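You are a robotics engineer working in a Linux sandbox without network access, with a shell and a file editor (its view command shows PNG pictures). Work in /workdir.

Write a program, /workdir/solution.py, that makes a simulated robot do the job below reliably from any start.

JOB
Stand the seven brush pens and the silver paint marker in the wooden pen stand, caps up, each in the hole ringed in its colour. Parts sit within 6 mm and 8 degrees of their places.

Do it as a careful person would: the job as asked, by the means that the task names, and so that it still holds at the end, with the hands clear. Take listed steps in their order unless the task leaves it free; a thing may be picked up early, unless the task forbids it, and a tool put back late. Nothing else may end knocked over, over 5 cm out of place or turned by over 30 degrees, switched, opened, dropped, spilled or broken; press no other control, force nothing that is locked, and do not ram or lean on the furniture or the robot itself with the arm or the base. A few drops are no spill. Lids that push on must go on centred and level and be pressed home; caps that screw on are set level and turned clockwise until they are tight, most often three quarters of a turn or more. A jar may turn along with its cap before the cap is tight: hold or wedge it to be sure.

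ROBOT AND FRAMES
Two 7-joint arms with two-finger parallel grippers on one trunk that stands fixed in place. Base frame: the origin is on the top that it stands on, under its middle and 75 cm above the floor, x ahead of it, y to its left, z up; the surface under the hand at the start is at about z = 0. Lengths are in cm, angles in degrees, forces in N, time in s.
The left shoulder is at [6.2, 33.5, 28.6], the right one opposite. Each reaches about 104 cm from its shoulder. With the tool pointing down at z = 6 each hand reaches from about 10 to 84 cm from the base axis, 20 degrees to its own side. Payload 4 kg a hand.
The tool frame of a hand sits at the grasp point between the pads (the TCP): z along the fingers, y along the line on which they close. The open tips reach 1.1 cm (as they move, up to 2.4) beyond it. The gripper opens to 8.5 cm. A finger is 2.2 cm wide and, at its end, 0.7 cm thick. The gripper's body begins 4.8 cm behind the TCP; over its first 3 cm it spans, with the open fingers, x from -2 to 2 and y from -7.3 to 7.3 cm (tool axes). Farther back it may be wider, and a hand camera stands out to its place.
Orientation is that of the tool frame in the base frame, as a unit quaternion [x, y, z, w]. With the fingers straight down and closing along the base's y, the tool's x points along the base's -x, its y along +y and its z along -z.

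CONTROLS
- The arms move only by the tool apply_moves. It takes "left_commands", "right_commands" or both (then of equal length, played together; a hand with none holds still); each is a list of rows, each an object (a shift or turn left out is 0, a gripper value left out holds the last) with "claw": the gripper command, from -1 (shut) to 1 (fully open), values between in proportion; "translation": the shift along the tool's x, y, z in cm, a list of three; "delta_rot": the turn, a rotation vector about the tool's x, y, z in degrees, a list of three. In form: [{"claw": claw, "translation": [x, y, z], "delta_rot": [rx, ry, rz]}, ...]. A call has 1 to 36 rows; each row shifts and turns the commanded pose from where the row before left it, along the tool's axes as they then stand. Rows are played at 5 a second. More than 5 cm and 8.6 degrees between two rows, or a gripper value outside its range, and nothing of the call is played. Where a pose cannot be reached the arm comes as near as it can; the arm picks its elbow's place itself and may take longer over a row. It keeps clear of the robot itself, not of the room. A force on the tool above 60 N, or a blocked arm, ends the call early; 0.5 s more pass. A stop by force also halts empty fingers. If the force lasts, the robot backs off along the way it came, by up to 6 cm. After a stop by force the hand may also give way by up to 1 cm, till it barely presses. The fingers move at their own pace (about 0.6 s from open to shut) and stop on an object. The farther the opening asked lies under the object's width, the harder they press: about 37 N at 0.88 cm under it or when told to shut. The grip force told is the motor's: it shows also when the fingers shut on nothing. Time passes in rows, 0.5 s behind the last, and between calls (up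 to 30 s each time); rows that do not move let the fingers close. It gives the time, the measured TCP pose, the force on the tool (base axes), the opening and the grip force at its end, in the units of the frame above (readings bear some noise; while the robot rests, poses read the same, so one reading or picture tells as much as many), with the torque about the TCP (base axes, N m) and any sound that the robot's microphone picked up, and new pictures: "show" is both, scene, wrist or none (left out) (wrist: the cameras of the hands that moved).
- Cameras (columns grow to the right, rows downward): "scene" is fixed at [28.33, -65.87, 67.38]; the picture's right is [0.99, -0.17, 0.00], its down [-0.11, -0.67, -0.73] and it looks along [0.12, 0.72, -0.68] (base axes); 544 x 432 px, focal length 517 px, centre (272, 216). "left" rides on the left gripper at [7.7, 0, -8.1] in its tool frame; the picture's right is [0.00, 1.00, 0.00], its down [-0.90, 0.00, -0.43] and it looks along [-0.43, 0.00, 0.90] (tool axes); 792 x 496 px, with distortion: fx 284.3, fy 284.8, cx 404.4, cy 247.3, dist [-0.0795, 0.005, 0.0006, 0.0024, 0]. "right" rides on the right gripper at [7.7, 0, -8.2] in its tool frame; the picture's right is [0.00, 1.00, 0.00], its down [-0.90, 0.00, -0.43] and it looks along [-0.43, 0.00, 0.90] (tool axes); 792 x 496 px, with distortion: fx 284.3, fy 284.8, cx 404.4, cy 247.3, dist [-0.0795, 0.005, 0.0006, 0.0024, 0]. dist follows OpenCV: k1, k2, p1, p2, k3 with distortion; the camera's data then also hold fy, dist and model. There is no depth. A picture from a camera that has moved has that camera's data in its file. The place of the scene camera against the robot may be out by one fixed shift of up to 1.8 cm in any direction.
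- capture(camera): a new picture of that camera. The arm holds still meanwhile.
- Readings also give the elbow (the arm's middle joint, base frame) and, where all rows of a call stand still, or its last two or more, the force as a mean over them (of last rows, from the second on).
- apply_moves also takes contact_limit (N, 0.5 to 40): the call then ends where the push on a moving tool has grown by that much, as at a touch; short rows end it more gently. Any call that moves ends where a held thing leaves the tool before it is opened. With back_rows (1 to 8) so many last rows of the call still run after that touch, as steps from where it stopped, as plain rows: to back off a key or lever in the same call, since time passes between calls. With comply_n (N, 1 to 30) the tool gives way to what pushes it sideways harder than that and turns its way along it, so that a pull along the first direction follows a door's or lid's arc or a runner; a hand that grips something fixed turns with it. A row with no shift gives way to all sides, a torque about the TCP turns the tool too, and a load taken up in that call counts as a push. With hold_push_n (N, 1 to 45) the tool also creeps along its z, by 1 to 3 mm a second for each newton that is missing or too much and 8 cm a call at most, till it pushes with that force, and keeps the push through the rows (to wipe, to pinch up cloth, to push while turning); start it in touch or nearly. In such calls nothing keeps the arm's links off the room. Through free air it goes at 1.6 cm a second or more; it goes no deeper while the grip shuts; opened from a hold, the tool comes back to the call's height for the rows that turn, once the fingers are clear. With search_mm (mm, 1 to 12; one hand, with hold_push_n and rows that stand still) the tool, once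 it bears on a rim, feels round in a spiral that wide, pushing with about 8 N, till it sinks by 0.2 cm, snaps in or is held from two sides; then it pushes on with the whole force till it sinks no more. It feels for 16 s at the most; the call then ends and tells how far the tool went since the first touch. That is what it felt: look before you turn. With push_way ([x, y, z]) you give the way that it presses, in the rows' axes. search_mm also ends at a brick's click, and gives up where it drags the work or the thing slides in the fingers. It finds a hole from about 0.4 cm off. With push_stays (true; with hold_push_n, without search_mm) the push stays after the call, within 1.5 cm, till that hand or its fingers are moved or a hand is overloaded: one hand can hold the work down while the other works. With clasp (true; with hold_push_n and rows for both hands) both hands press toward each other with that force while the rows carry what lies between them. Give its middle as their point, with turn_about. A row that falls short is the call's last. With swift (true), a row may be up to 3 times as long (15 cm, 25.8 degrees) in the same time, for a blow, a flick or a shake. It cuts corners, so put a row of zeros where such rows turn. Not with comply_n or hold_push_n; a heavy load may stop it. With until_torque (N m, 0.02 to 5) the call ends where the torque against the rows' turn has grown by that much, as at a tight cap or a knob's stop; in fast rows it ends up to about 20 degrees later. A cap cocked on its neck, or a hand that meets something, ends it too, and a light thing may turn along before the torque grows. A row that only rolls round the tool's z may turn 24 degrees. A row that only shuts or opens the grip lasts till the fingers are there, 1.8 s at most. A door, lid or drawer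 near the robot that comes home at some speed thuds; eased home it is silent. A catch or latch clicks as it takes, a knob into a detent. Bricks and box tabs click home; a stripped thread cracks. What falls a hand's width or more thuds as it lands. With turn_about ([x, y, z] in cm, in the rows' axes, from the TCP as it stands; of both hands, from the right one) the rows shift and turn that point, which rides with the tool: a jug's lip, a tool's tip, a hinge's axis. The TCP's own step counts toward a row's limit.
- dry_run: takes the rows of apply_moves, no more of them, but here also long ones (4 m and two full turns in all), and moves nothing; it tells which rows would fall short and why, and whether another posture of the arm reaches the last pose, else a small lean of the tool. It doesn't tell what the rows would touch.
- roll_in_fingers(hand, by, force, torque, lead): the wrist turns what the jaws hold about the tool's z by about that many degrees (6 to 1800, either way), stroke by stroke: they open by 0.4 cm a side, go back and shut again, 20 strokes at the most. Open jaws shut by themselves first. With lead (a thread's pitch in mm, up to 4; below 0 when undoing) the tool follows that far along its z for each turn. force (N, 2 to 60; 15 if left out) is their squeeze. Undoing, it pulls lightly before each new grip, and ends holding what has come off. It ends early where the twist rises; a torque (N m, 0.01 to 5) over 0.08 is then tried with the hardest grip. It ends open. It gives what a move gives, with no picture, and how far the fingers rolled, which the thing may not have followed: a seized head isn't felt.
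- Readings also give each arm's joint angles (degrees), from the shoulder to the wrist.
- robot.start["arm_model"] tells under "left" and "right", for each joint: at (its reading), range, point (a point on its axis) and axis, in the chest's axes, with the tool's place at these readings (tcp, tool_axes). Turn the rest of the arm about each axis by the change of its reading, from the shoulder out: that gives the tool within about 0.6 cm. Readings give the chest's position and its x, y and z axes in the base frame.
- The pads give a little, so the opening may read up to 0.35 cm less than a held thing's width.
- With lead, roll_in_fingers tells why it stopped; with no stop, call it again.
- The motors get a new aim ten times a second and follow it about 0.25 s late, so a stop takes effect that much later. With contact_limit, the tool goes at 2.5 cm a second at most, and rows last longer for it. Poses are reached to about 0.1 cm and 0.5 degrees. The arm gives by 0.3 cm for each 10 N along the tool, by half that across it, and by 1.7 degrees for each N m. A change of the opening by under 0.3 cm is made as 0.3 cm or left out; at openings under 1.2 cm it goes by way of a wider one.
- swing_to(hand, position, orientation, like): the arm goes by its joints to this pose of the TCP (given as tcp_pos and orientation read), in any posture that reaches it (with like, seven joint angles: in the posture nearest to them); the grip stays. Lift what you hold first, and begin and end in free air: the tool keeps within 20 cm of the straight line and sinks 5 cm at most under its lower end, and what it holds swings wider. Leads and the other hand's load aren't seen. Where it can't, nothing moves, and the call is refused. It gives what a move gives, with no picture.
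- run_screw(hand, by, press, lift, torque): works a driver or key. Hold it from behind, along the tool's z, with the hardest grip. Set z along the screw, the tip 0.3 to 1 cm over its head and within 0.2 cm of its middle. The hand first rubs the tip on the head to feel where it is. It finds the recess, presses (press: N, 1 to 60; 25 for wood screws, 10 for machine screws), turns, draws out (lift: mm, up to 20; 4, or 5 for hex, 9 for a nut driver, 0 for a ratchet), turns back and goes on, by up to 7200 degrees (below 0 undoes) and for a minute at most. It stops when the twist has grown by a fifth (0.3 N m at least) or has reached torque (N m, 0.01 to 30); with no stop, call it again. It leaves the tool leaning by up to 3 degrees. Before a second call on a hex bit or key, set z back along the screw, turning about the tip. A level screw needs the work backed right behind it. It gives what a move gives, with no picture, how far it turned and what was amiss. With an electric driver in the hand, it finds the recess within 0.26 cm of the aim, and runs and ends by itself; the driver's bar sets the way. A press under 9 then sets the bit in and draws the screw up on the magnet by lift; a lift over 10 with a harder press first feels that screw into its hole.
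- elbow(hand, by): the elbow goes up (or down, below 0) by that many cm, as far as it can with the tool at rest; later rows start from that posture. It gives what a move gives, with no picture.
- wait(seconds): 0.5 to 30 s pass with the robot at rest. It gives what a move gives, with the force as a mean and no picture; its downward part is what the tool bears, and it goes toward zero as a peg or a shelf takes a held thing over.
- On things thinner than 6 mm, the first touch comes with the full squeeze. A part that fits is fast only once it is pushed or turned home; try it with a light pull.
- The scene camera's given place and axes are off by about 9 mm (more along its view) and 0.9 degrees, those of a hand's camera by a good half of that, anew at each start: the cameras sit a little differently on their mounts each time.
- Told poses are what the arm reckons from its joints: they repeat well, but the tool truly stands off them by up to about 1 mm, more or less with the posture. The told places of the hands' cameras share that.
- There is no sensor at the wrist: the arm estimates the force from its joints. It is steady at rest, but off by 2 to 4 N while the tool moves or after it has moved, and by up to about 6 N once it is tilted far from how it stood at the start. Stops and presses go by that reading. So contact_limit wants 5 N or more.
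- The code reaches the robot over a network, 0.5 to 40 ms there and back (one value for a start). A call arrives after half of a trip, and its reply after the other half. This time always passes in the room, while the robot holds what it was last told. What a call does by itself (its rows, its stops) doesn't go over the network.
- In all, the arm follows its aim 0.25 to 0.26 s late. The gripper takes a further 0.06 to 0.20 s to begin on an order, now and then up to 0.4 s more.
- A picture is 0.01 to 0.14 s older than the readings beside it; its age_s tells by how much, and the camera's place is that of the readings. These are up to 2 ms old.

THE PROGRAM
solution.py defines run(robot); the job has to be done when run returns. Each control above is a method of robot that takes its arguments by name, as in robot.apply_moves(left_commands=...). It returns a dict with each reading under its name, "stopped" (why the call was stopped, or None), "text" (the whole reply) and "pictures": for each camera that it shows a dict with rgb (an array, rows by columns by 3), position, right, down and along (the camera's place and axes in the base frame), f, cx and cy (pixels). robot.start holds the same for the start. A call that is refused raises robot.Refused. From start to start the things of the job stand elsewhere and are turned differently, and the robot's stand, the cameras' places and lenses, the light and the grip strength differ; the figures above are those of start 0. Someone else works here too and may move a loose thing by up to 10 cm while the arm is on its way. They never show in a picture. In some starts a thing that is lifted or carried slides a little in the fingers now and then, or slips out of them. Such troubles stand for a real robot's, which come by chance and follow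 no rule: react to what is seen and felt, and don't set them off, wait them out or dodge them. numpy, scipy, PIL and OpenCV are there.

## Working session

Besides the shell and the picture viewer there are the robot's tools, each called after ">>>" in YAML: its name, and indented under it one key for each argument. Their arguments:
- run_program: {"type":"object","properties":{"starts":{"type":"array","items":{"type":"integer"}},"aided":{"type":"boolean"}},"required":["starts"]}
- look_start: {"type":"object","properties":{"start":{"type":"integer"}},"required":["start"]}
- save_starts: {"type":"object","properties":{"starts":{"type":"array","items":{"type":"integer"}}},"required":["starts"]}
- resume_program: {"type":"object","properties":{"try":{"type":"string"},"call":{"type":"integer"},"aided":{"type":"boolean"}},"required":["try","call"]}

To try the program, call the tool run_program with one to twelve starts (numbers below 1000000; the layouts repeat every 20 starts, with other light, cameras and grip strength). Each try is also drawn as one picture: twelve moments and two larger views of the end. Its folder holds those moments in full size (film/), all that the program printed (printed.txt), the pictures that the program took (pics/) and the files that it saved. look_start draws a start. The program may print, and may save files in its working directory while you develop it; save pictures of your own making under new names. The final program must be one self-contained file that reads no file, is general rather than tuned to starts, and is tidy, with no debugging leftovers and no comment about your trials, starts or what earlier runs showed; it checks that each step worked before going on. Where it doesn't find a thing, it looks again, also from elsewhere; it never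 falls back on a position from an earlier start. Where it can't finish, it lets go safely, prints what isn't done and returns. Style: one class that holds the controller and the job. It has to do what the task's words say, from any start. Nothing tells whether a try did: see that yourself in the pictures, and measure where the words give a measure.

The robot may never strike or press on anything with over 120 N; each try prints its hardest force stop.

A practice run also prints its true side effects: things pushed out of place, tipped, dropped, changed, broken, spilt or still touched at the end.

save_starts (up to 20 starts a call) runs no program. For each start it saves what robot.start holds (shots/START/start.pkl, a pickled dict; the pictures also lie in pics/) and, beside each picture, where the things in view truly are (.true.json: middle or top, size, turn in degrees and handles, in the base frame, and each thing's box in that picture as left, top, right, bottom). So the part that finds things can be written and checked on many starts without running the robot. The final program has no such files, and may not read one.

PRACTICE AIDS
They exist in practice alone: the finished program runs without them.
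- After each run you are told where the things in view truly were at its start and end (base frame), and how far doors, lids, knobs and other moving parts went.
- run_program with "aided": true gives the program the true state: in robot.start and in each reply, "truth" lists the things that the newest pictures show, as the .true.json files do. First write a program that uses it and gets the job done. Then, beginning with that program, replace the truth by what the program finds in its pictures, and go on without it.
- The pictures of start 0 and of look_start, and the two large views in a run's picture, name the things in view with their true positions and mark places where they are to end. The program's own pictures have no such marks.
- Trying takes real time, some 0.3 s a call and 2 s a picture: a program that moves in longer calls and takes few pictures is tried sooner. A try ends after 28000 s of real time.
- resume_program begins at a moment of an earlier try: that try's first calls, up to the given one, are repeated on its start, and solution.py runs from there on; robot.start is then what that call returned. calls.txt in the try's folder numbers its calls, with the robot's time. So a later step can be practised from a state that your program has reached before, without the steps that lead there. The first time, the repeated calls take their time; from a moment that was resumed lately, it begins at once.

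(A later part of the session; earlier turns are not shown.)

```bash
cd /workdir; sed -n 420,740p dev/core.py
```

```text
            if np.linalg.norm(ring - wood) < 12:
                return None
            share = (colours - wood) @ (ring - wood) / ((ring - wood) @ (ring - wood))
            drop = -ndimage.gaussian_filter1d(share, 2.0, axis=1, order=1)
            drop = drop.clip(0) * (np.abs(radii - RING_RADIUS) < reach)
            weight = (drop - 0.5 * drop.max(1, keepdims=True)).clip(1e-9)
            edge = weight @ radii / weight.sum(1)
            good = seen & (np.abs(drop.sum(1) - 1) < 0.5)
            if good.sum() < 20:
                return None
            fit = least_squares(lambda p: ways[good, :2] @ p[:2] + p[2] - edge[good], [0, 0, RING_RADIUS],
                                loss="soft_l1", f_scale=0.02)
            middle[:2] += fit.x[:2]
        round_enough = (np.abs(fit.fun) < 0.06).sum() >= 22 and abs(fit.x[2] - RING_RADIUS) < 0.15
        return middle if round_enough else None

    def mark_rings(self, view, search=False):
        """Notes in a view the rings that can be made out and their pixels; with search they may be 1.7 cm off."""
        middles = {}
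        for number, guess in enumerate(self.holes()):
            if search:
                steps = np.arange(-35, 36) / 10
                points = self.grid(guess[0] + steps, guess[1] + steps, guess[2])
                hole = self.hole_map(view, points)[18:-18, 18:-18]
                guess = points[18:-18, 18:-18][np.unravel_index(hole.argmax(), hole.shape)]
            middle = self.ring_middle(view, guess)
            if middle is not None:
                middles[number] = middle
        view.rings = list(middles)
        view.pixels = self.project(view, np.reshape(list(middles.values()), (-1, 3)))[0]

    def fit_stand(self):
        """Fits the stand and the cameras' mounts to the rings' pixels; tells the miss in pixels.

        Each view's told pose may be a little out, too."""
        def misses(guess):
            holes, mounts, errors = self.holes(guess[:4]), guess[4:16].reshape(2, 6), guess[16:].reshape(-1, 6)
            pixels = [self.project(view, holes[view.rings], mounts[HANDS.index(view.hand)] + error)[0] - view.pixels
                      for view, error in zip(self.stand_views, errors)]
            return np.concatenate([[5 * (guess[2] - STAND_TOP)], 0.2 * mounts.ravel(), 2 * errors.ravel(),
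                                   np.concatenate(pixels).ravel()])

        guess = np.concatenate([self.stand, *self.mount.values(), np.zeros(6 * len(self.stand_views))])
        fit = least_squares(misses, guess, loss="soft_l1", f_scale=0.5, ftol=1e-4)
        self.stand, self.mount = fit.x[:4], dict(zip(HANDS, fit.x[4:16].reshape(2, 6)))
        return np.median(np.abs(fit.fun[len(guess) - 3:]))

    def aimed_pose(self, target, distance, yaw, lean):
        """The tool pose from which the camera sees target, clear of the fingers, at a distance."""
        axes = self.tool_axes(yaw, lean)
        return target - axes @ (distance * np.array([-0.26, 0, 0.966]) + (7.7, 0, -8.1)), axes

    def calibrate(self, hand):
        """Looks at the stand from several sides to learn its place, its colours and how the camera sits."""
        self.use(hand)
        side = 1 if hand == "left" else -1
        views = []
        for distance, yaw, lean in ((24, 0, -5), (22, 35, -10), (22, -35, -10), (17, 0, -15), (20, 25, -45),
                                    (26, 15, 0), (20, -15, -25), (18, 20, -5)):
            self.swing_to_any(hand, [
                self.aimed_pose(self.stand[:3], distance, self.stand[3] + side * yaw + more, lean)
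                for more in (-10, 0, 10)])
            views.append(self.look(hand))
            self.mark_rings(views[-1], search=True)
            if views[-1].rings:
                self.stand_views.append(views[-1])
                self.fit_stand()
            if len(views) >= 5:
                for view in views:
                    self.mark_rings(view)
                if sum(len(view.rings) for view in views) >= 20 and self.fit_stand() < 0.5:
                    self.balance(hand, views[:4])
                    self.hole_of = self.read_rings(views[:4])
                    return
        raise self.Trouble(f"the {hand} camera can't make out the stand's rings")

    def find_stand(self):
        """Finds the stand in the first pictures or, failing that, from above."""
        sights = [self.spot_stand(self.view_of(hand, self.robot.start["pictures"][hand])) for hand in HANDS]
        score, self.stand = max(sights, key=lambda sight: sight[0])
        if score < 0.2:
            self.stand = None
        for hand in HANDS:
            self.grip(hand, TRAVEL_WIDTH)
            self.park(hand)
        for x, y in product((45, 35, 55), (0, 20, -20)):
            if self.stand is None:
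                view = self.look_at(np.array([x, y, 0]), 38, (0,))
                score, stand = self.spot_stand(view) if view else (0, None)
                self.stand = stand if score >= 0.2 else None
        if self.stand is None:
            raise self.Trouble("the stand isn't to be seen")

    @staticmethod
    def shade(colours):
        """Splits colours into their hue (the channels' shares) and the logarithm of their brightness."""
        colours = np.asarray(colours, np.float32) + 6
        total = colours.sum(-1, keepdims=True)
        return colours / total, np.log(total[..., 0])

    def likeness(self, colours, model, hue_spread=0.09):
        (hue, light), (model_hue, model_light) = self.shade(colours), self.shade(model)
        return np.exp(-0.5 * (((hue - model_hue) ** 2).sum(-1) / hue_spread ** 2 + (light - model_light) ** 2))

    def balance(self, hand, views):
        """Sets a camera's colour gains by the wood between the holes."""
        holes = self.holes()
        wood = (holes[1:, None] + holes[:-1, None]) / 2 + np.outer(np.linspace(-1, 1, 9), self.heading(self.stand[3]))
        seen = np.concatenate([colours[seen] for colours, seen in (self.sample(view, wood) for view in views)])
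        self.gain[hand] *= WOOD / np.median(seen, 0)

    def read_rings(self, views):
        """Which hole is ringed in which colour."""
        circle = 1.05 * np.array([self.heading(yaw) for yaw in range(0, 360, 15)])
        colours, seen = (np.concatenate(part, 1) for part in
                         zip(*(self.sample(view, self.holes()[:, None] + circle) for view in views)))
        rings = np.array([np.median(ring[visible], 0) for ring, visible in zip(colours, seen)])
        fit = np.array([self.likeness(rings, cap, 0.2) for cap in CAPS.values()])
        return dict(zip(CAPS, linear_sum_assignment(-fit)[1]))

    # ------------------------------------------------------------------ the pens

    @staticmethod
    def pen_length(colour):
        return 13.4 if colour == "silver" else 14.0

    @staticmethod
    def pen_ways(pens):
        """Directions from tail to cap; a pen is (x, y, z of its middle, yaw, pitch)."""
        yaw, pitch = np.radians(pens[..., 3]), np.radians(pens[..., 4])
        return np.stack([np.cos(yaw) * np.cos(pitch), np.sin(yaw) * np.cos(pitch), np.sin(pitch)], -1)

    def pen_points(self, colour, pens, stations):
        """Points on the axes of pens, at distances from their tails."""
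        along = np.asarray(stations)[:, None] - self.pen_length(colour) / 2
        return pens[..., None, :3] + along * self.pen_ways(pens)[..., None, :]

    def pen_scores(self, view, colour, pens, leniency=0.2):
        """How well, from 0 to 1, each of some poses of a pen fits a picture."""
        silver, length = colour == "silver", self.pen_length(colour)
        stations = np.arange(-0.875, length + 1, 0.25)
        cap_from = 8.2 if silver else 9.3
        cap = (stations > cap_from) & (stations < length)
        upright = pens[0, 4] > 75
        barrel = (stations > 4 * upright) & (stations < cap_from) & (silver | (np.abs(stations - 2.4) > 0.7))
        beyond = (stations < 0) | (stations > length)
        ways = self.pen_ways(pens)
        across = np.cross(ways, self.camera(view)[0] - pens[:, :3])
        across /= np.linalg.norm(across, axis=1, keepdims=True)
        widths = np.where(stations > cap_from, 0.64, 0.56)[:, None] * (-1.35, -0.7, 0, 0.7, 1.35)
        points = (self.pen_points(colour, pens, stations)[:, :, None] + widths[..., None] * across[:, None, None]
                  + 0.35 * np.cross(across, ways)[:, None, None])
        colours, seen = self.sample(view, points.reshape(len(pens), -1, 3))
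        colours, seen = colours.reshape(points.shape), seen.reshape(points.shape[:3])[..., 1:4].all(-1)
        models = np.where((silver | (stations > cap_from))[:, None], CAPS[colour], BARREL)
        match = self.likeness(colours[:, :, 1:4], models[:, None], 0.05 if silver and not upright else 0.09).mean(-1)
        inside, logs = np.log(colours[:, :, 1:4].mean(2) + 10), np.log(colours + 10)
        edges = 1.05 - np.exp(-6 * ((logs[:, :, ::4] - inside[:, :, None]) ** 2).sum(-1))
        outline = np.sqrt(edges.prod(-1))
        if silver and not upright:
            gloss = np.abs(np.diff(logs[..., 1], 2, axis=2)).sum(-1)
            outline = 0.35 + 0.3 * outline + 0.35 * np.tanh(gloss / 0.4)
        merit = np.where(seen, match * outline, 0.12)
        score = np.sqrt(merit[:, cap].mean(1) * merit[:, barrel].mean(1)) * (1 - 0.25 * merit[:, beyond].mean(1))
        if upright or not silver:
            return score
        # The marker looks much like paper; its band of dark green rings tells it, and which end is the cap.
        green, red = np.median(logs[:, :, 1:4] @ (-1, 1, 0), 2), np.median(logs[:, :, 1:4, 0], 2)
        band = (stations > 8.4) & (stations < 10.2)
        rest = green[:, (stations > 0.8) & (stations < 11.8) & ~band]
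        greener = (np.median(green[:, band], 1) - np.median(rest, 1)) / (rest.std(1) + 0.006)
        darker = red[:, (stations > 7.2) & (stations < 11.0) & ~band].mean(1) - red[:, band].mean(1)
        banded = np.interp(greener, (0.7, 2.2, 5), (0, 0.92, 1)) * np.interp(darker, (0, 0.1), (0.3, 1))
        return score * (leniency + (1 - leniency) * banded)

    def fit_pen(self, views, colour, pen, spread):
        """Refines a pen's pose within about spread; the pose and its score."""
        spread = np.array(spread, float)
        for _ in range(9):
            pens = pen + spread * self.random.normal(size=(110, 5))
            pens[0] = pen
            scores = np.mean([self.pen_scores(view, colour, pens) for view in views], 0)
            best = pens[np.argsort(-scores)[:12]]
            pen, spread = best.mean(0), 0.35 * spread + 0.65 * best.std(0)
        return pen, np.mean([self.pen_scores(view, colour, pen[None]) for view in views])

    def spot_pen(self, view, colour, middle, reach):
        """Searches the desk, as far as reach (x, y) from middle, for a lying pen; its pose and score."""
        xs, ys = (np.arange(at - span, at + span, 0.2) for at, span in zip(middle, reach))
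        points = self.grid(xs, ys, 2 * PEN_RADIUS - 0.3)
        colours, seen = self.sample(view, points)
        match = (self.likeness(colours, CAPS[colour]) * seen).astype(np.float32)
        if colour == "silver":
            match *= 10 * np.log((colours[..., 1] + 10) / (colours[..., 0] + 10)).clip(-0.1, 0.2) + 1
        blobs = cv2.GaussianBlur(match, (0, 0), 2.5) - cv2.GaussianBlur(match, (0, 0), 7)
        peaks = np.argwhere((blobs == ndimage.maximum_filter(blobs, 9)) & (blobs > 0.04))
        peaks = peaks[np.argsort(-blobs[tuple(peaks.T)])[:40 if colour == "silver" else 12]]

        def best_through(point, yaws, backs):
            pens = np.array([(*(point - back * self.heading(yaw))[:2], PEN_RADIUS, yaw, 0)
                             for yaw in yaws for back in backs])
            scores = self.pen_scores(view, colour, pens, leniency=0.65)
            return SimpleNamespace(point=point, pen=pens[scores.argmax()], score=scores.max())

        backs = (2.2, 3.0) if colour == "silver" else (3.5, 5.5)
        rough = [best_through(points[tuple(peak)], range(0, 360, 4), backs) for peak in peaks]
        finer = [best_through(seed.point, seed.pen[3] + np.arange(-13, 14, 2), np.arange(1, 7, 0.3))
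                 for seed in sorted(rough, key=lambda seed: -seed.score)[:10] if seed.score > 0.05]
        sights = [self.fit_pen([view], colour, seed.pen, (0.35, 0.35, 0, 2, 0))
                  for seed in sorted(finer, key=lambda seed: -seed.score)[:4]]
        return max(sights, key=lambda sight: sight[1], default=(None, 0))

    def landmarks(self, colour, strip):
        """A held pen's landmarks along a strip of its picture: (distance from the tail, weight, response).

        A response comes near 1 where the landmark shows clearly."""
        def rise(values, order=1):
            return ndimage.gaussian_filter1d(values, 4, order=order)

        def mean(values, length):
            return ndimage.uniform_filter1d(values, int(length / STRIP_STEP) | 1)

        core, pale = strip[:, 3:-3], np.percentile(strip.min(-1), 25, axis=1)
        if colour == "silver":
            lines = rise(np.log(core.mean((1, 2)) + 20), 2) / 0.008
            return ([(-0.18, 1, rise(np.sqrt(core[..., 2].mean(1) + 10)) / 0.2),
                     (13.56, 1, rise(mean(pale, 0.2)) / 4)]
                    + [(8.57 + 0.335 * ring, 0.3, lines) for ring in range(6)])
        vivid = np.ptp(strip, axis=-1).mean(1)
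        red = np.median(core[..., 0], 1) + 10
        dark = np.exp(-np.roll(mean(red, 0.8), -30) / 30)
        return [(-0.02, 1, -rise(np.sqrt(red)) * dark / 0.15), (2.5, 1, (mean(vivid, 1.2) - mean(vivid, 2.0)) / 3),
                (9.54, 1, rise(np.sqrt(vivid + 10)) / 0.2), (14.44, 1, rise(pale) / 7)]

    def gauge(self, view, colour, hold):
        """How a pen sits in the fingers: its tail and direction in the tool frame, and how sure that is.

        The camera sees the pen edge-on, so its distance and tilt follow from how its landmarks are spaced."""
        place, axes = view.tool
        tail, way = hold
        eye = axes.T @ (self.camera(view)[0] - place) - tail
        normal = np.cross(way, (0, 1, 0))
        normal *= np.sign(normal @ eye)
        along = np.arange(-4, 19, STRIP_STEP)
        points = tail + along[:, None, None] * way + np.outer(np.linspace(-0.33, 0.33, 13), (0, 1, 0))
        landmarks = self.landmarks(colour, self.sample(view, place + points @ axes.T)[0])
        grasp = -tail @ way
        best, spread = np.zeros(3), np.array([2.0, 0.8, 14.0])
        for count in (61, 21):
            steps = np.linspace(-1, 1, count)
            slide, depth, tilt = (part.ravel() for part in np.meshgrid(*(best + np.outer(steps, spread)).T))
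            evidence = 0
            for station, weight, response in landmarks:
                lever = station + slide - grasp
                forward = grasp + lever * np.cos(np.radians(tilt)) - eye @ way
                nearer = depth + lever * np.sin(np.radians(tilt))
                apparent = eye @ way + forward / (1 - nearer / (eye @ normal))
                top = max(response[np.abs(along - station) < 2].max(), 1)
                evidence = evidence + weight * np.interp(apparent, along, response.clip(0) / top)
            doubt = np.log1p(np.stack([slide / 0.3, depth / 0.07, tilt]) ** 2).sum(0)
            index = np.argmax(10 * evidence - doubt)
            best, spread = np.array([slide[index], depth[index], tilt[index]]), spread / 12
        slide, depth, tilt = best
        turned = way * np.cos(np.radians(tilt)) + normal * np.sin(np.radians(tilt))
        return (tail + grasp * way + depth * normal + (slide - grasp) * turned, turned), evidence[index] / 4

    def survey(self, target, colours):
        """Looks down at target for lying pens; (pose, score) by colour."""
        view = self.look_at(target, 34, (10,))
        return {colour: self.spot_pen(view, colour, target[:2], (26, 46)) if view else (None, 0)
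                for colour in colours}

    def desk_point(self, ahead, left):
        """A point on the desk, as seen from the stand's middle."""
        return self.stand[:3] * (1, 1, 0) + ahead * self.heading(self.stand[3]) + left * self.heading(self.stand[3] + 90)

    def find_pens(self):
        """Notes where the pens lie before the stand."""
        surveys = [self.survey(self.desk_point(-13, left), CAPS) for left in (-16, 16)]
        for colour in CAPS:
            pen, score = max((survey[colour] for survey in surveys), key=lambda sight: sight[1])
            if score > 0.55:
                self.pens[colour] = pen
            else:
                self.doubtful.add(colour)

    def measure_pen(self, colour, guess, least):
        """Measures a pen near guess from two sides, as it may be propped up on something; None if it is gone."""
        views = [self.look_at(guess[:3] + side * self.heading(guess[3] + 90), 29, (10,)) for side in (-5, 5)]
        if not all(views):
            return None
        sights = [self.spot_pen(view, colour, guess[:2], (20, 20)) for view in views]
        view, (pen, score) = max(zip(views, sights), key=lambda sight: sight[1][1])
        if score < 0.3:
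            return None
        ends = self.pen_points(colour, pen, (0, self.pen_length(colour)))
        rays = self.camera(view)[0] - ends
        rises = np.array(list(product(np.arange(0, 7, 0.3), repeat=2)))
        ends = ends + rises[..., None] * rays / rays[:, 2:]
        x, y, z = (ends[:, 1] - ends[:, 0]).T
        pens = np.column_stack([ends.mean(1), np.degrees([np.arctan2(y, x), np.arctan2(z, np.hypot(x, y))]).T])
        best = pens[np.argmax(sum(self.pen_scores(view, colour, pens) for view in views))]
        flat, flat_score = self.fit_pen(views, colour, pen, (0.3, 0.3, 0, 2, 0))
        propped, propped_score = self.fit_pen(views, colour, best, (0.3, 0.3, 0.3, 2, 2))
        if max(flat_score, propped_score) < least:
            return None
        return propped if propped_score > flat_score + 0.05 and propped[2] > PEN_RADIUS + 0.3 else flat

    def find_again(self, colour):
        """Looks for a pen where it was last, then all over the desk; faint sightings are tried last."""
        guess = self.pens.pop(colour, None)
        pen = None if guess is None else self.measure_pen(colour, guess, 0.55)
        sights = []
        for ahead, left in SEARCH_POINTS:
            if pen is None:
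                sights.append(self.survey(self.desk_point(ahead, left), [colour])[colour])
                pen = self.measure_pen(colour, sights[-1][0], 0.55) if sights[-1][1] > 0.5 else None
        for guess, score in sorted(sights, key=lambda sight: -sight[1])[:3]:
            if pen is None and score > 0.3:
                pen = self.measure_pen(colour, guess, 0.4)
        if pen is None:
```

```bash
cd /workdir; sed -n 740,1030p dev/core.py; cat dev/t4.py dev/t5.py
```

```text
        if pen is None:
            raise self.Trouble(f"the {colour} pen isn't to be seen")
        self.pens[colour] = pen
        self.refound.add(colour)
        self.doubtful.discard(colour)
        self.barred.discard(colour)

    def stands(self, view, colour):
        """Whether a picture shows a pen standing, cap up, at the bottom of its hole."""
        seated = np.array([*self.holes()[self.hole_of[colour], :2], 0.6 + self.pen_length(colour) / 2,
                           self.stand[3] + 90, 90])
        pen, score = self.fit_pen([view], colour, seated, (0, 0.25, 0 if colour == "silver" else 0.5, 0, 2.5))
        return score > 0.28 and np.linalg.norm(pen[:3] - seated[:3]) < 1.5 and abs(pen[4] - 90) < 10

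    def inspect(self, colours):
        """Looks at the stand, from more sides if need be, and notes which of these pens stand in it."""
        missing = set(colours)
        for shift, lean in ((0, -30), (4, -20), (-4, -40)):
            if missing:
                left = shift + np.mean([HOLE_PLACES[self.hole_of[colour]] for colour in missing])
                view = self.look_at(self.desk_point(0, left) + 8 * UP, 27, (lean,))
                missing = {colour for colour in missing if not (view and self.stands(view, colour))}
        self.doubtful |= missing
        self.standing = (self.standing | set(colours)) - missing

    # ------------------------------------------------------------------ planning

    @staticmethod
    def hold_for(lean, grasp, facing):
        """Tail and direction, in the tool frame, of a lying pen that is taken grasp cm from its tail.

        The camera is on the tail's side if facing is 1, and on the cap's if it is -1."""
        cos, sin = np.cos(np.radians(lean)), np.sin(np.radians(lean))
        way = facing * np.array([-cos, 0, -sin])
        return (2.38 * cos + 1.1 * abs(sin) + 0.12 - PEN_RADIUS) * np.array([-sin, 0, cos]) - grasp * way, way

    def pose_for(self, hold, tail, yaw, pitch):
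        """The tool pose that gives a held pen's tail this place and the pen this direction."""
        x, _, z = hold[1]
        lean = np.degrees(np.arctan(z / x))
        axes = self.tool_axes(yaw, lean - pitch) if x < 0 else self.tool_axes(yaw + 180, lean + pitch)
        return tail - axes @ hold[0], axes

    def lying_stroke(self, colour, pen, hold):
        """The tool's poses above and at a lying pen."""
        tail = self.pen_points(colour, pen, [0])[0]
        return [self.pose_for(hold, tail + rise * UP, pen[3], pen[4]) for rise in (LIFT, 0)]

    def entry_strokes(self, colour, hold):
        """For some headings, the tool's poses before, above and at the bottom of a pen's hole."""
        hole = self.holes()[self.hole_of[colour]]
        return [[self.pose_for(hold, hole + rise * UP - back * self.heading(yaw), yaw, 90)
                 for back, rise in ((4, HOVER + 1), (0, HOVER), (0, 0.5 - STAND_TOP))]
                for yaw in self.stand[3] + ENTRY_YAWS]

    def gap(self, colour, pen, stations):
        """How near the other lying pens' axes come to some points on a pen's axis."""
        others = [self.pen_points(other, pose, np.arange(0, 14, 0.25))
                  for other, pose in self.pens.items() if other != colour]
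        points = self.pen_points(colour, pen, stations)
        return min((np.linalg.norm(other[:, None] - points, axis=-1).min() for other in others), default=9)

    def crowding(self, colour, pen, grasp):
        """A cost for neighbours that are in the fingers' way."""
        return 150 * max(0, 2.6 - self.gap(colour, pen, grasp + np.linspace(-2.3, 0.7, 7)))

    def plan(self, colour, pen, leans, grasps, facings, targets):
        """The best way to take a pen that lets the hand go on by one of the strokes targets(hold), or None."""
        plans = []
        for hand, lean, grasp, facing in product(HANDS, leans, grasps, facings):
            hold = self.hold_for(lean, grasp, facing)
            picks, _, strain = self.postures(hand, [self.lying_stroke(colour, pen, hold)], None, 0.5, False)
            if len(picks):
                ends, _, end_strain = self.postures(hand, targets(hold), None, 0.3, False)
                if len(ends):
                    cost = strain + (end_strain + self.effort(picks[:, None, 0], ends[:, 0])).min(1)
                    cost += 0.5 * self.effort(self.joints(hand), picks[:, 0]) + 15 * (hand != self.active)
                    cost += 4 * abs(lean - leans[0]) + 20 * abs(grasp - grasps[0]) + 100 * (facing < 0)
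                    cost += self.crowding(colour, pen, grasp)
                    plans.append(SimpleNamespace(cost=cost.min(), hand=hand, hold=hold,
                                                 posture=picks[cost.argmin(), 0]))
        return min(plans, key=lambda plan: plan.cost, default=None)

    def plan_standing(self, colour, pen):
        return self.plan(colour, pen, (25, 20, 30, 15), (8.2, 7.4, 6.6), (1,),
                         lambda hold: self.entry_strokes(colour, hold))

    def urgency(self, colour):
        """Pens near the stand go first, before standing ones bar the way; of two close ones, the freer."""
        pen = self.pens[colour]
        nearness = np.linalg.norm(self.holes()[:, :2] - self.pen_points(colour, pen, [13])[0, :2], axis=1).min()
        return nearness + 0.1 * self.crowding(colour, pen, 8.2)

    # ------------------------------------------------------------------ handling

    def holding(self, hand):
        return 0.8 < self.state[f"{hand}_width"] < 1.5

    def pick(self, colour, plan):
        """Takes a lying pen; neighbours under the fingers are first nudged aside."""
        hand = plan.hand
        self.use(hand)
        self.swing(hand, plan.posture)
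        self.doubtful.add(colour)
        for _ in range(4):
            expected = self.pens[colour]
            pen, score = self.fit_pen([self.look(hand)], colour, expected, (0.4, 0.4, 0, 2.5, 0))
            shifts = np.diff(self.pen_points(colour, np.array([pen, expected]), (2, 12)), axis=0)
            if score < (0.35 if colour in self.refound else 0.55) or np.linalg.norm(shifts, axis=-1).max() > 0.8:
                raise self.Trouble(f"the {colour} pen isn't where it was")
            self.pens[colour] = pen
            above, (place, axes) = self.lying_stroke(colour, pen, plan.hold)
            self.grip(hand, PICK_WIDTH)
            if not self.move(hand, place + 1.8 * UP, axes, step=0.5, contact_limit=10):
                self.move(hand, place, axes, step=0.25, contact_limit=7)
            short = self.pose(hand)[0][2] - place[2]
            if short < 0.25:
                self.grip(hand, 0)
                if self.holding(hand):
                    self.load = SimpleNamespace(colour=colour, hold=plan.hold, spot=pen)
                    self.move(hand, *above)
                    return self.check_held(hand)
                self.grip(hand, TRAVEL_WIDTH)
            elif short < 1.6:
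                self.grip(hand, 3.8)
            self.move(hand, *above)
        raise self.Trouble(f"the fingers don't get hold of the {colour} pen")

    def check_held(self, hand):
        if not self.holding(hand):
            raise self.Trouble(f"the {self.load.colour} pen slipped out of the fingers")

    def carry(self, hand, strokes, costs=0):
        """Takes the held pen to the beginning of the handiest of some strokes; tells which."""
        joints, which, strain = self.postures(hand, strokes, None, 0.3, False)
        if not len(joints):
            raise self.Trouble(f"the {hand} arm can't bring the {self.load.colour} pen there")
        best = np.argmin(strain + self.effort(self.joints(hand), joints[:, 0]) + np.resize(costs, len(strokes))[which])
        tail, way = self.load.hold
        self.swing(hand, joints[best, 0], np.array([(*(tail + along * way), 0.9) for along in np.arange(0.6, 14, 1.6)]))
        self.check_held(hand)
        return which[best]

    def insert(self, hand):
        """Lowers the held pen to the bottom of its hole and lets go of it there."""
        load = self.load
        hole = self.holes()[self.hole_of[load.colour]]
        yaw = self.stand[3] + ENTRY_YAWS[self.carry(hand, self.entry_strokes(load.colour, load.hold),
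                                                    0.3 * np.abs(ENTRY_YAWS))]

        def go(tail, **options):
            stopped = self.move(hand, *self.pose_for(load.hold, tail, yaw, 90), **options)
            self.check_held(hand)
            return stopped

        def depth():
            place, axes = self.pose(hand)
            return STAND_TOP - (place + axes @ load.hold[0])[2]

        go(hole + HOVER * UP, step=1.0)
        for ahead, left in PECKS:
            hold, sureness = self.gauge(self.look(hand), load.colour, load.hold)
            if sureness > 0.4:
                load.hold = hold
            aim = hole + ahead * self.heading(yaw) + left * self.heading(yaw + 90)
            go(aim + 0.7 * UP, step=0.4, contact_limit=10)
            go(aim - STAND_TOP * UP, step=0.2, contact_limit=7)
            if 0.6 < depth() < 3.0:
                self.state.update(self.robot.apply_moves(
                    **{f"{hand}_commands": [{}] * 5}, hold_push_n=6, search_mm=3,
                    push_way=(self.pose(hand)[1].T @ -UP).tolist()))
                self.check_held(hand)
            if depth() > 1.3:
                self.let_go(hand, 3.5 * (UP - self.heading(yaw)))
                self.barred.add(load.colour)
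                return
            self.move(hand, self.pose(hand)[0] + (HOVER + depth()) * UP, step=1.0)
            self.check_held(hand)
        raise self.Trouble(f"the {load.colour} pen doesn't go into its hole")

    def let_go(self, hand, retreat):
        self.grip(hand, TRAVEL_WIDTH)
        self.load = None
        self.move(hand, self.pose(hand)[0] + retreat, step=1.5)

    def lay_down(self, hand, spots):
        """Lays the held pen on the desk, at the handiest of some spots."""
        load = self.load
        strokes = [self.lying_stroke(load.colour, spot, load.hold) for spot in spots]
        which = self.carry(hand, strokes)
        self.move(hand, *strokes[which][1], step=0.3, contact_limit=7)
        self.pens[load.colour] = spots[which]
        self.let_go(hand, LIFT * UP)

    def spots_for(self, colour):
        """Places that other pens were taken from, and that are still free."""
        return [spot for spot in self.free_spots if self.gap(colour, spot, np.arange(0, 14.5, 0.5)) > 2.8]

    def bring_round(self, colour):
        """Moves a pen that can't be taken the right way where it lies to a place where it can."""
        spots = [spot for spot in self.spots_for(colour) if self.plan_standing(colour, spot)]
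        plan = spots and self.plan(colour, self.pens[colour], (0, -20, 20, -40, 40), (7, 5.5, 8.4, 3, 11), (1, -1),
                                   lambda hold: [self.lying_stroke(colour, spot, hold) for spot in spots])
        if not plan:
            raise self.Trouble(f"the {colour} pen is out of reach")
        self.pick(colour, plan)
        self.lay_down(plan.hand, spots)
        self.doubtful.discard(colour)

    def recover(self):
        """After trouble: lays down what is held, or looks whether what was lost has landed in its hole."""
        hand, load = self.active, self.load
        if load and self.holding(hand):
            spot = np.array([*load.spot[:2], PEN_RADIUS, load.spot[3], 0])
            if self.attempt(self.lay_down, hand, self.spots_for(load.colour) + [spot]):
                return
            if self.holding(hand):
                self.move(hand, self.pose(hand)[0] * (1, 1, 0), step=0.5, contact_limit=7)
                self.let_go(hand, LIFT * UP)
        self.load = None
        self.grip(hand, TRAVEL_WIDTH)
        if load:
            self.pens.pop(load.colour, None)
            self.barred.add(load.colour)
        self.inspect(self.barred - self.standing)

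    # ------------------------------------------------------------------ the job

    def attempt(self, step, *arguments):
        """Makes a step and tells whether it worked."""
        try:
            step(*arguments)
        except (self.Trouble, self.robot.Refused) as trouble:
            print(f"Trouble: {trouble}.")
            return False
        return True

    def prepare(self):
        self.find_stand()
        for hand in HANDS:
            self.calibrate(hand)
        self.find_pens()

    def stand_pen(self, colour):
        if colour in self.doubtful:
            self.find_again(colour)
        plan = self.plan_standing(colour, self.pens[colour])
        if not plan:
            self.bring_round(colour)
            plan = self.plan_standing(colour, self.pens[colour])
        self.pick(colour, plan)
        self.insert(plan.hand)
        spot = self.pens.pop(colour)
        if spot[2] == PEN_RADIUS:
            self.free_spots.append(spot)
        self.inspect([colour])
        if colour not in self.standing:
            raise self.Trouble(f"the {colour} pen doesn't stand in its hole")

    def stand_pens(self):
        """Stands the pens one by one, coming back to those that gave trouble, and checks them all at the end."""
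        failures = dict.fromkeys(CAPS, 0)
        while True:
            if len(self.standing) == len(CAPS):
                self.inspect(CAPS)
            open_ones = [colour for colour in CAPS if colour not in self.standing and failures[colour] < TRIES]
            if not open_ones:
                return
            colour = min(open_ones, key=lambda colour: 6 * failures[colour] ** 2
                         + (self.urgency(colour) if colour in self.pens else 0))
            if not self.attempt(self.stand_pen, colour):
                failures[colour] += 1
                self.attempt(self.recover)

    def withdraw(self):
        """Takes the hand in use well clear, with its camera on the stand."""
        self.swing_to_any(self.active, [self.aimed_pose(self.stand[:3], 42, self.stand[3] + yaw, lean)
                                        for yaw in (-20, 0, 20) for lean in (-25, -15)])

    def run(self):
        if self.attempt(self.prepare):
            self.attempt(self.stand_pens)
            self.attempt(self.withdraw)
        missing = ", ".join(colour for colour in CAPS if colour not in self.standing)
        print(f"Not done, not in the stand: {missing}." if missing else "All eight pens stand in their holes.")


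def run(robot):
    PenStandJob(robot).run()


import pickle
def tname(c): return 'paint marker' if c=='silver' else c+' brush pen'
def cname(c): return 'paint marker cap' if c=='silver' else c+' pen cap'
class Dev(PenStandJob):
    n=0; now={}; KEEP=True
    def log(self,*a): print('%6.1f'%self.state['time'],*a)
    def look(self,hand):
        import sys
        tag=sys._getframe(1).f_code.co_name
        if tag=='look_at':
            f=sys._getframe(2)
            while f.f_code.co_name.startswith('<'): f=f.f_back
            tag=f.f_code.co_name
        rep=self.robot.capture(camera=hand)
        v=self.view_of(hand,rep['pictures'][hand])
        tr={t['name']:t for t in rep.get('truth',[])}; self.now=tr
        d=dict(vars(v)); d['rgb']=d['rgb'].astype(np.uint8); d.pop('free'); d['joints']=self.joints(hand); d['width']=self.state[hand+'_width']
        d.update(truth=tr,tag=tag,mount=self.mount[hand],stand=self.stand,info=dict(c=getattr(self,'c',None),hold=self.load and self.load.hold,pens=dict(self.pens),standing=set(self.standing),gain=self.gain[hand].copy()))
        pickle.dump(d,open(f'view_{self.n:03d}.pkl','wb')); self.n+=1
        return v
    def tr(self,c):
        t=self.now.get(tname(c)); return t and (t['centre'],t['yaw']+90,t['tilt'])
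    def move(self,hand,place,axes=None,**kw):
        r=PenStandJob.move(self,hand,place,axes,**kw)
        if r: self.log('    stop short by',self.pose(hand)[0]-place,'F',self.state[hand+'_contact_force'],'w',self.state[hand+'_width'],self.state['stopped'][:60])
        return r
    def stand_pen(self,c):
        self.c=c; self.log('PEN',c); return PenStandJob.stand_pen(self,c)
    def pick(self,c,p):
        self.log('  pick',p.hand,'lean %.0f grasp %.1f cost %.0f'%(np.degrees(np.arctan2(-p.hold[1][2],-p.hold[1][0])),-p.hold[0]@p.hold[1],p.cost),self.pens[c]); return PenStandJob.pick(self,c,p)
    def fit_pen(self,views,c,pen,spread):
        import sys
        r=PenStandJob.fit_pen(self,views,c,pen,spread); tag=sys._getframe(1).f_code.co_name
        if tag in('pick','stands','measure_pen'):
            t=self.tr(c); ctr=self.pen_points(c,r[0],[6.3 if c=='silver' else 6.5])[0]
            self.log('   ',tag,'v',self.n-1,c,'score %.2f'%r[1],'moved',r[0]-pen,'err',t and ctr-t[0],'truth',t)
        return r
    def gauge(self,view,c,hold):
        r=PenStandJob.gauge(self,view,c,hold); P,R=view.tool; t=self.tr(c)
        self.log('    gauge v',self.n-1,'q %.2f'%r[1],'tail shift',R@(r[0][0]-hold[0]),'tilt %.1f'%np.degrees(np.arcsin(np.cross(hold[1],r[0][1])[1])),'err',t and P+R@(r[0][0]+(6.3 if c=='silver' else 6.5)*r[0][1])-t[0],t and t[2])
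        return r
    def let_go(self,hand,retreat):
        P,R=self.pose(hand); self.log('    let go, tail at',P+R@self.load.hold[0]); return PenStandJob.let_go(self,hand,retreat)
    def find_pens(self):
        self.log('stand',self.stand,self.mount,self.gain); PenStandJob.find_pens(self); self.log('doubtful',self.doubtful)
    def find_again(self,c):
        self.log('  find again',c); return PenStandJob.find_again(self,c)
    def bring_round(self,c):
        self.log('  bring round',c); return PenStandJob.bring_round(self,c)
def run(robot):
    np.set_printoptions(suppress=True,linewidth=250,precision=2)
    import sys,io
    out=open('log.txt','w',buffering=1); keep=sys.stdout; sys.stdout=out
    try: Dev(robot).run()
    finally:
        sys.stdout=keep; out.close(); L=open('log.txt').read().splitlines()
        print('\n'.join([l for l in L if l.startswith(('Trouble','Giving','Not','All'))]+[L[-2][:6]]))

# practice harness: lets pens go on purpose to exercise the recovery
Base=Dev
class Dev(Base):
    count=0; mode=None; seen=set()
    def stand_pen(self,c):
        if c not in self.seen:
            self.seen.add(c); self.count+=1
            if self.count==1: self.rng=np.random.default_rng(int(abs(self.robot.start['left_tcp_pos'][0])*100))
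            self.mode=MODES.get(self.count) or (c=='silver' and MODES.get('silver')) or None
        return Base.stand_pen(self,c)
    def drop(self,hand):
        self.log('DROP',self.mode,'at',self.pose(hand)[0]); self.mode=None
        self.grip(hand,2.2); self.robot.wait(seconds=1.0); self.grip(hand,0)
    def swing(self,hand,goal,load=None):
        if load is not None and self.mode in('lift','mid','late'):
            if self.mode!='lift':
                chain=np.array([self.joints(hand)]+self.route(hand,goal,load)); f=(self.rng.uniform(.25,.6) if self.mode=='mid' else self.rng.uniform(.8,1))*(len(chain)-1)
                Base.swing(self,hand,np.array([np.interp(f,range(len(chain)),chain[:,k]) for k in range(7)]),load)
            self.drop(hand); raise self.Trouble('let go on purpose')
        return Base.swing(self,hand,goal,load)
    def gauge(self,view,c,hold):
        r=Base.gauge(self,view,c,hold)
        if self.mode=='hover': self.drop(view.hand)
        return r
    def insert(self,hand):
        if self.mode=='paper':
            self.mode=None; c=self.load.colour
            self.lay_down(hand,[np.array([*self.desk_point(-24.5,l)[:2],PEN_RADIUS,y,0]) for l in (39,-38.5) for y in range(-60,61,20)]); self.pens.pop(c)
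            raise self.Trouble('laid on paper on purpose')
        return Base.insert(self,hand)
```

```bash
cd /workdir; cp dev/core.py dev/core_v3.py; cat dev/core.py dev/t4.py > solution.py; echo "MODES={'silver':'paper',3:'mid'}" >> solution.py; cat dev/t5.py >> solution.py; python -c "import ast;ast.parse(open('solution.py').read())"; ls runs | tail -5
```

```text
015_start319
016_start400
016_start401
016_start413
x003
```

>>> run_program:
  starts: [420,421,409]
  aided: true

```text
start 420: the program ran to its end; ended at 1678 s after 667 calls; force stops 0; side effects: none; picture: runs/017_start420/film.png
truly, at the start (base frame, cm): sky blue brush pen middle [30.8, 17.5, 0.6], turned -127.0 degrees; paint marker middle [29.6, 8.2, 0.6], turned -112.0 degrees; red brush pen middle [25.8, 5.6, 0.6], turned -99.0 degrees; orange brush pen middle [37.6, -4.6, 0.6], turned 161.0 degrees; lime brush pen middle [34.9, -2.3, 0.6], turned 175.0 degrees; yellow brush pen middle [26.9, -17.2, 0.6], turned -73.0 degrees; navy brush pen middle [28.8, -20.1, 0.6], turned -66.0 degrees; pink brush pen middle [33.4, -28.7, 0.6], turned -62.0 degrees; pen pot middle [50.0, 22.0, 4.9], turned -90.0 degrees; desk lamp plug middle [66.3, 37.0, 13.0], turned -90.0 degrees; dial middle [44.0, 35.0, 4.8], turned to 0.0 degrees (shut 0.0, open 355.0); dish of yellow paint middle [54.0, -30.5, 1.5], turned -90.0 degrees; dish of blue paint middle [55.0, -18.0, 1.5], turned -90.0 degrees; kitchen timer middle [44.0, 35.0, 1.7], turned -80.0 degrees; pink pen cap middle [37.9, -26.3, 0.7], turned -62.0 degrees; sky blue pen cap middle [35.0, 14.5, 0.6], turned -127.0 degrees
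truly, at the end (base frame, cm): sky blue brush pen middle [45.0, 10.0, 7.1], turned -104.0 degrees; paint marker middle [20.3, -42.7, 0.6], turned -51.0 degrees; red brush pen middle [44.9, 2.2, 7.1], turned -59.0 degrees; orange brush pen middle [44.9, -2.0, 7.1], turned -74.0 degrees; lime brush pen middle [45.1, -6.0, 7.1], turned -74.0 degrees; yellow brush pen middle [45.0, -9.9, 7.1], turned -74.0 degrees; navy brush pen middle [45.1, -14.0, 7.1], turned -90.0 degrees; pink brush pen middle [59.2, 17.2, 0.6], turned 138.0 degrees; red pen cap middle [44.8, 2.3, 12.3], turned -59.0 degrees; orange pen cap middle [44.8, -2.0, 12.3], turned -74.0 degrees; lime pen cap middle [45.0, -6.0, 12.3], turned -74.0 degrees; sky blue pen cap middle [45.0, 10.1, 12.3], turned -104.0 degrees; yellow pen cap middle [44.9, -9.9, 12.3], turned -74.0 degrees; navy pen cap middle [45.0, -13.9, 12.3], turned -90.0 degrees; cartoon sheet middle [27.0, -5.0, 0.0], its own corners [[20.3, 3.1, 0.0], [20.4, -13.6, 0.0], [33.8, -13.1, 0.0], [33.5, 3.6, 0.0]], 100% lying open; drawing marker middle [25.4, -7.2, 0.6], turned -79.0 degrees
truly, parts that move: dial turns from 0 (shut) to 355 (open) degrees: 0 at the start, 0 to 0 on the way, 0 at the end
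Trouble: laid on paper on purpose.
Trouble: the silver pen isn't to be seen.
Trouble: let go on purpose.
Trouble: the pink pen isn't to be seen.
Trouble: the pink pen isn't to be seen.
Trouble: the silver pen isn't to be seen.
Trouble: the pink pen isn't to be seen.
Trouble: the silver pen isn't to be seen.
Trouble: the pink pen isn't to be seen.
Trouble: the silver pen isn't to be seen.
Trouble: the pink pen isn't to be seen.
Trouble: the silver pen isn't to be seen.
Trouble: the pink pen isn't to be seen.
Trouble: the silver pen isn't to be seen.
Trouble: the pink pen isn't to be seen.
Trouble: the silver pen isn't to be seen.
Not done, not in the stand: pink, silver.
1674.8

start 421: the program ran to its end; ended at 1084 s after 563 calls; force stops 0; side effects: none; picture: runs/017_start421/film.png
truly, at the start (base frame, cm): sky blue brush pen middle [39.0, 21.3, 0.6], turned -88.0 degrees; paint marker middle [34.6, 13.2, 0.6], turned -112.0 degrees; red brush pen middle [30.8, 10.6, 0.6], turned -99.0 degrees; orange brush pen middle [42.1, -0.5, 0.6], turned 164.0 degrees; lime brush pen middle [39.9, 2.7, 0.6], turned 175.0 degrees; yellow brush pen middle [31.9, -12.2, 0.6], turned -73.0 degrees; navy brush pen middle [41.9, -23.6, 0.6], turned -66.0 degrees; pink brush pen middle [33.5, -17.6, 0.6], turned -66.0 degrees; sky blue pen cap middle [44.1, 21.6, 0.6], turned -88.0 degrees; pen pot middle [55.0, 27.0, 4.9], turned -90.0 degrees; pink pen cap middle [38.2, -15.5, 0.7], turned -66.0 degrees; yellow pen cap middle [36.8, -10.7, 0.7], turned -73.0 degrees; orange pen cap middle [40.8, -5.4, 0.7], turned 164.0 degrees; navy pen cap middle [46.5, -21.4, 0.7], turned -66.0 degrees; paint marker cap middle [39.9, 11.1, 0.6], turned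 -112.0 degrees; lime pen cap middle [39.6, -2.4, 0.6], turned 175.0 degrees
truly, at the end (base frame, cm): sky blue brush pen middle [49.8, 14.9, 7.1], turned -60.0 degrees; paint marker middle [46.5, -2.9, 0.6], turned -175.0 degrees; red brush pen middle [50.0, 7.0, 7.1], turned -122.0 degrees; orange brush pen middle [50.0, 3.0, 7.1], turned 161.0 degrees; lime brush pen middle [50.2, 11.1, 7.1], turned 96.0 degrees; yellow brush pen middle [50.0, -4.9, 7.1], turned -60.0 degrees; navy brush pen middle [50.0, -9.0, 7.1], turned -60.0 degrees; pink brush pen middle [49.9, -13.2, 7.1], turned -59.0 degrees; orange pen cap middle [50.1, 3.1, 12.3], turned 161.0 degrees; yellow pen cap middle [50.0, -4.9, 12.3], turned -60.0 degrees; red pen cap middle [49.9, 7.0, 12.3], turned -122.0 degrees; navy pen cap middle [49.9, -9.0, 12.3], turned -60.0 degrees; lime pen cap middle [50.5, 11.1, 12.3], turned 96.0 degrees; sky blue pen cap middle [49.6, 14.9, 12.3], turned -60.0 degrees; pink pen cap middle [49.7, -13.5, 12.3], turned -59.0 degrees; cartoon sheet middle [30.8, 0.1, 0.0], its own corners [[23.7, 7.8, 0.0], [24.7, -8.9, 0.0], [38.0, -7.7, 0.0], [36.8, 9.0, 0.0]], 100% lying open
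truly, parts that move: dial turns from 0 (shut) to 355 (open) degrees: 0 at the start, 0 to 0 on the way, 0 at the end
Trouble: let go on purpose.
Trouble: the silver pen doesn't stand in its hole.
Trouble: the lime pen isn't where it was.
Trouble: the lime pen isn't to be seen.
Trouble: the orange pen isn't where it was.
Trouble: the lime pen isn't to be seen.
Trouble: the silver pen is out of reach.
Trouble: the lime pen isn't to be seen.
Trouble: the silver pen is out of reach.
Trouble: the lime pen isn't to be seen.
Trouble: the silver pen is out of reach.
Trouble: the lime pen isn't to be seen.
Trouble: the silver pen is out of reach.
Trouble: the lime pen isn't to be seen.
Trouble: the silver pen is out of reach.
Trouble: the lime pen isn't to be seen.
Trouble: the silver pen is out of reach.
Not done, not in the stand: lime, silver.
Troubl

start 409: the program ran to its end; ended at 1700 s after 605 calls; force stops 0; side effects: none; picture: runs/017_start409/film.png
truly, at the start (base frame, cm): sky blue brush pen middle [33.0, 17.7, 0.6], turned -104.0 degrees; paint marker middle [29.6, 8.2, 0.6], turned -112.0 degrees; red brush pen middle [25.7, 5.5, 0.6], turned -100.0 degrees; orange brush pen middle [37.1, -5.5, 0.6], turned 164.0 degrees; lime brush pen middle [34.9, -2.3, 0.6], turned 175.0 degrees; yellow brush pen middle [26.9, -17.2, 0.6], turned -73.0 degrees; navy brush pen middle [28.8, -20.1, 0.6], turned -65.0 degrees; pink brush pen middle [29.2, -28.7, 0.6], turned -52.0 degrees; pen pot middle [50.0, 22.0, 4.9], turned -90.0 degrees; sky blue pen cap middle [38.0, 16.5, 0.6], turned -104.0 degrees; dial middle [44.0, 35.0, 4.8], turned to 0.0 degrees (shut 0.0, open 355.0); kitchen timer middle [44.0, 35.0, 1.7], turned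 -80.0 degrees; paint marker cap middle [34.9, 6.1, 0.6], turned -112.0 degrees; red pen cap middle [30.7, 4.5, 0.6], turned -100.0 degrees; desk lamp plug middle [66.3, 37.0, 13.0], turned -90.0 degrees; ruler middle [32.5, 39.0, 0.2], turned -93.0 degrees
truly, at the end (base frame, cm): sky blue brush pen middle [44.9, 10.0, 7.1], turned -103.0 degrees; paint marker middle [20.5, 35.1, 0.6], turned -130.0 degrees; red brush pen middle [45.1, 1.8, 7.1], turned -58.0 degrees; orange brush pen middle [44.8, -2.1, 7.1], turned -74.0 degrees; lime brush pen middle [45.1, -6.0, 7.1], turned -73.0 degrees; yellow brush pen middle [45.0, -10.0, 7.1], turned -74.0 degrees; navy brush pen middle [61.3, -2.3, 0.6], turned 134.0 degrees; pink brush pen middle [44.9, -18.0, 7.1], turned -89.0 degrees; orange pen cap middle [44.6, -2.2, 12.3], turned -74.0 degrees; red pen cap middle [45.3, 1.5, 12.3], turned -58.0 degrees; lime pen cap middle [45.1, -6.0, 12.3], turned -73.0 degrees; sky blue pen cap middle [45.0, 10.1, 12.3], turned -103.0 degrees; yellow pen cap middle [44.9, -9.9, 12.3], turned -74.0 degrees; pink pen cap middle [44.9, -18.1, 12.3], turned -89.0 degrees; cartoon sheet middle [27.0, -5.0, 0.0], its own corners [[20.3, 3.1, 0.0], [20.4, -13.6, 0.0], [33.8, -13.1, 0.0], [33.5, 3.6, 0.0]], 100% lying open; drawing marker middle [25.4, -7.2, 0.6], turned -79.0 degrees
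truly, parts that move: dial turns from 0 (shut) to 355 (open) degrees: 0 at the start, 0 to 0 on the way, 0 at the end
Trouble: laid on paper on purpose.
Trouble: the silver pen isn't to be seen.
Trouble: let go on purpose.
Trouble: the navy pen isn't to be seen.
Trouble: the navy pen isn't to be seen.
Trouble: the silver pen isn't to be seen.
Trouble: the navy pen isn't to be seen.
Trouble: the silver pen isn't to be seen.
Trouble: the navy pen isn't to be seen.
Trouble: the silver pen isn't to be seen.
Trouble: the navy pen isn't to be seen.
Trouble: the silver pen isn't to be seen.
Trouble: the navy pen isn't to be seen.
Trouble: the silver pen isn't where it was.
Trouble: the navy pen isn't to be seen.
Trouble: the silver pen isn't to be seen.
Not done, not in the stand: navy, silver.
1696.0
```

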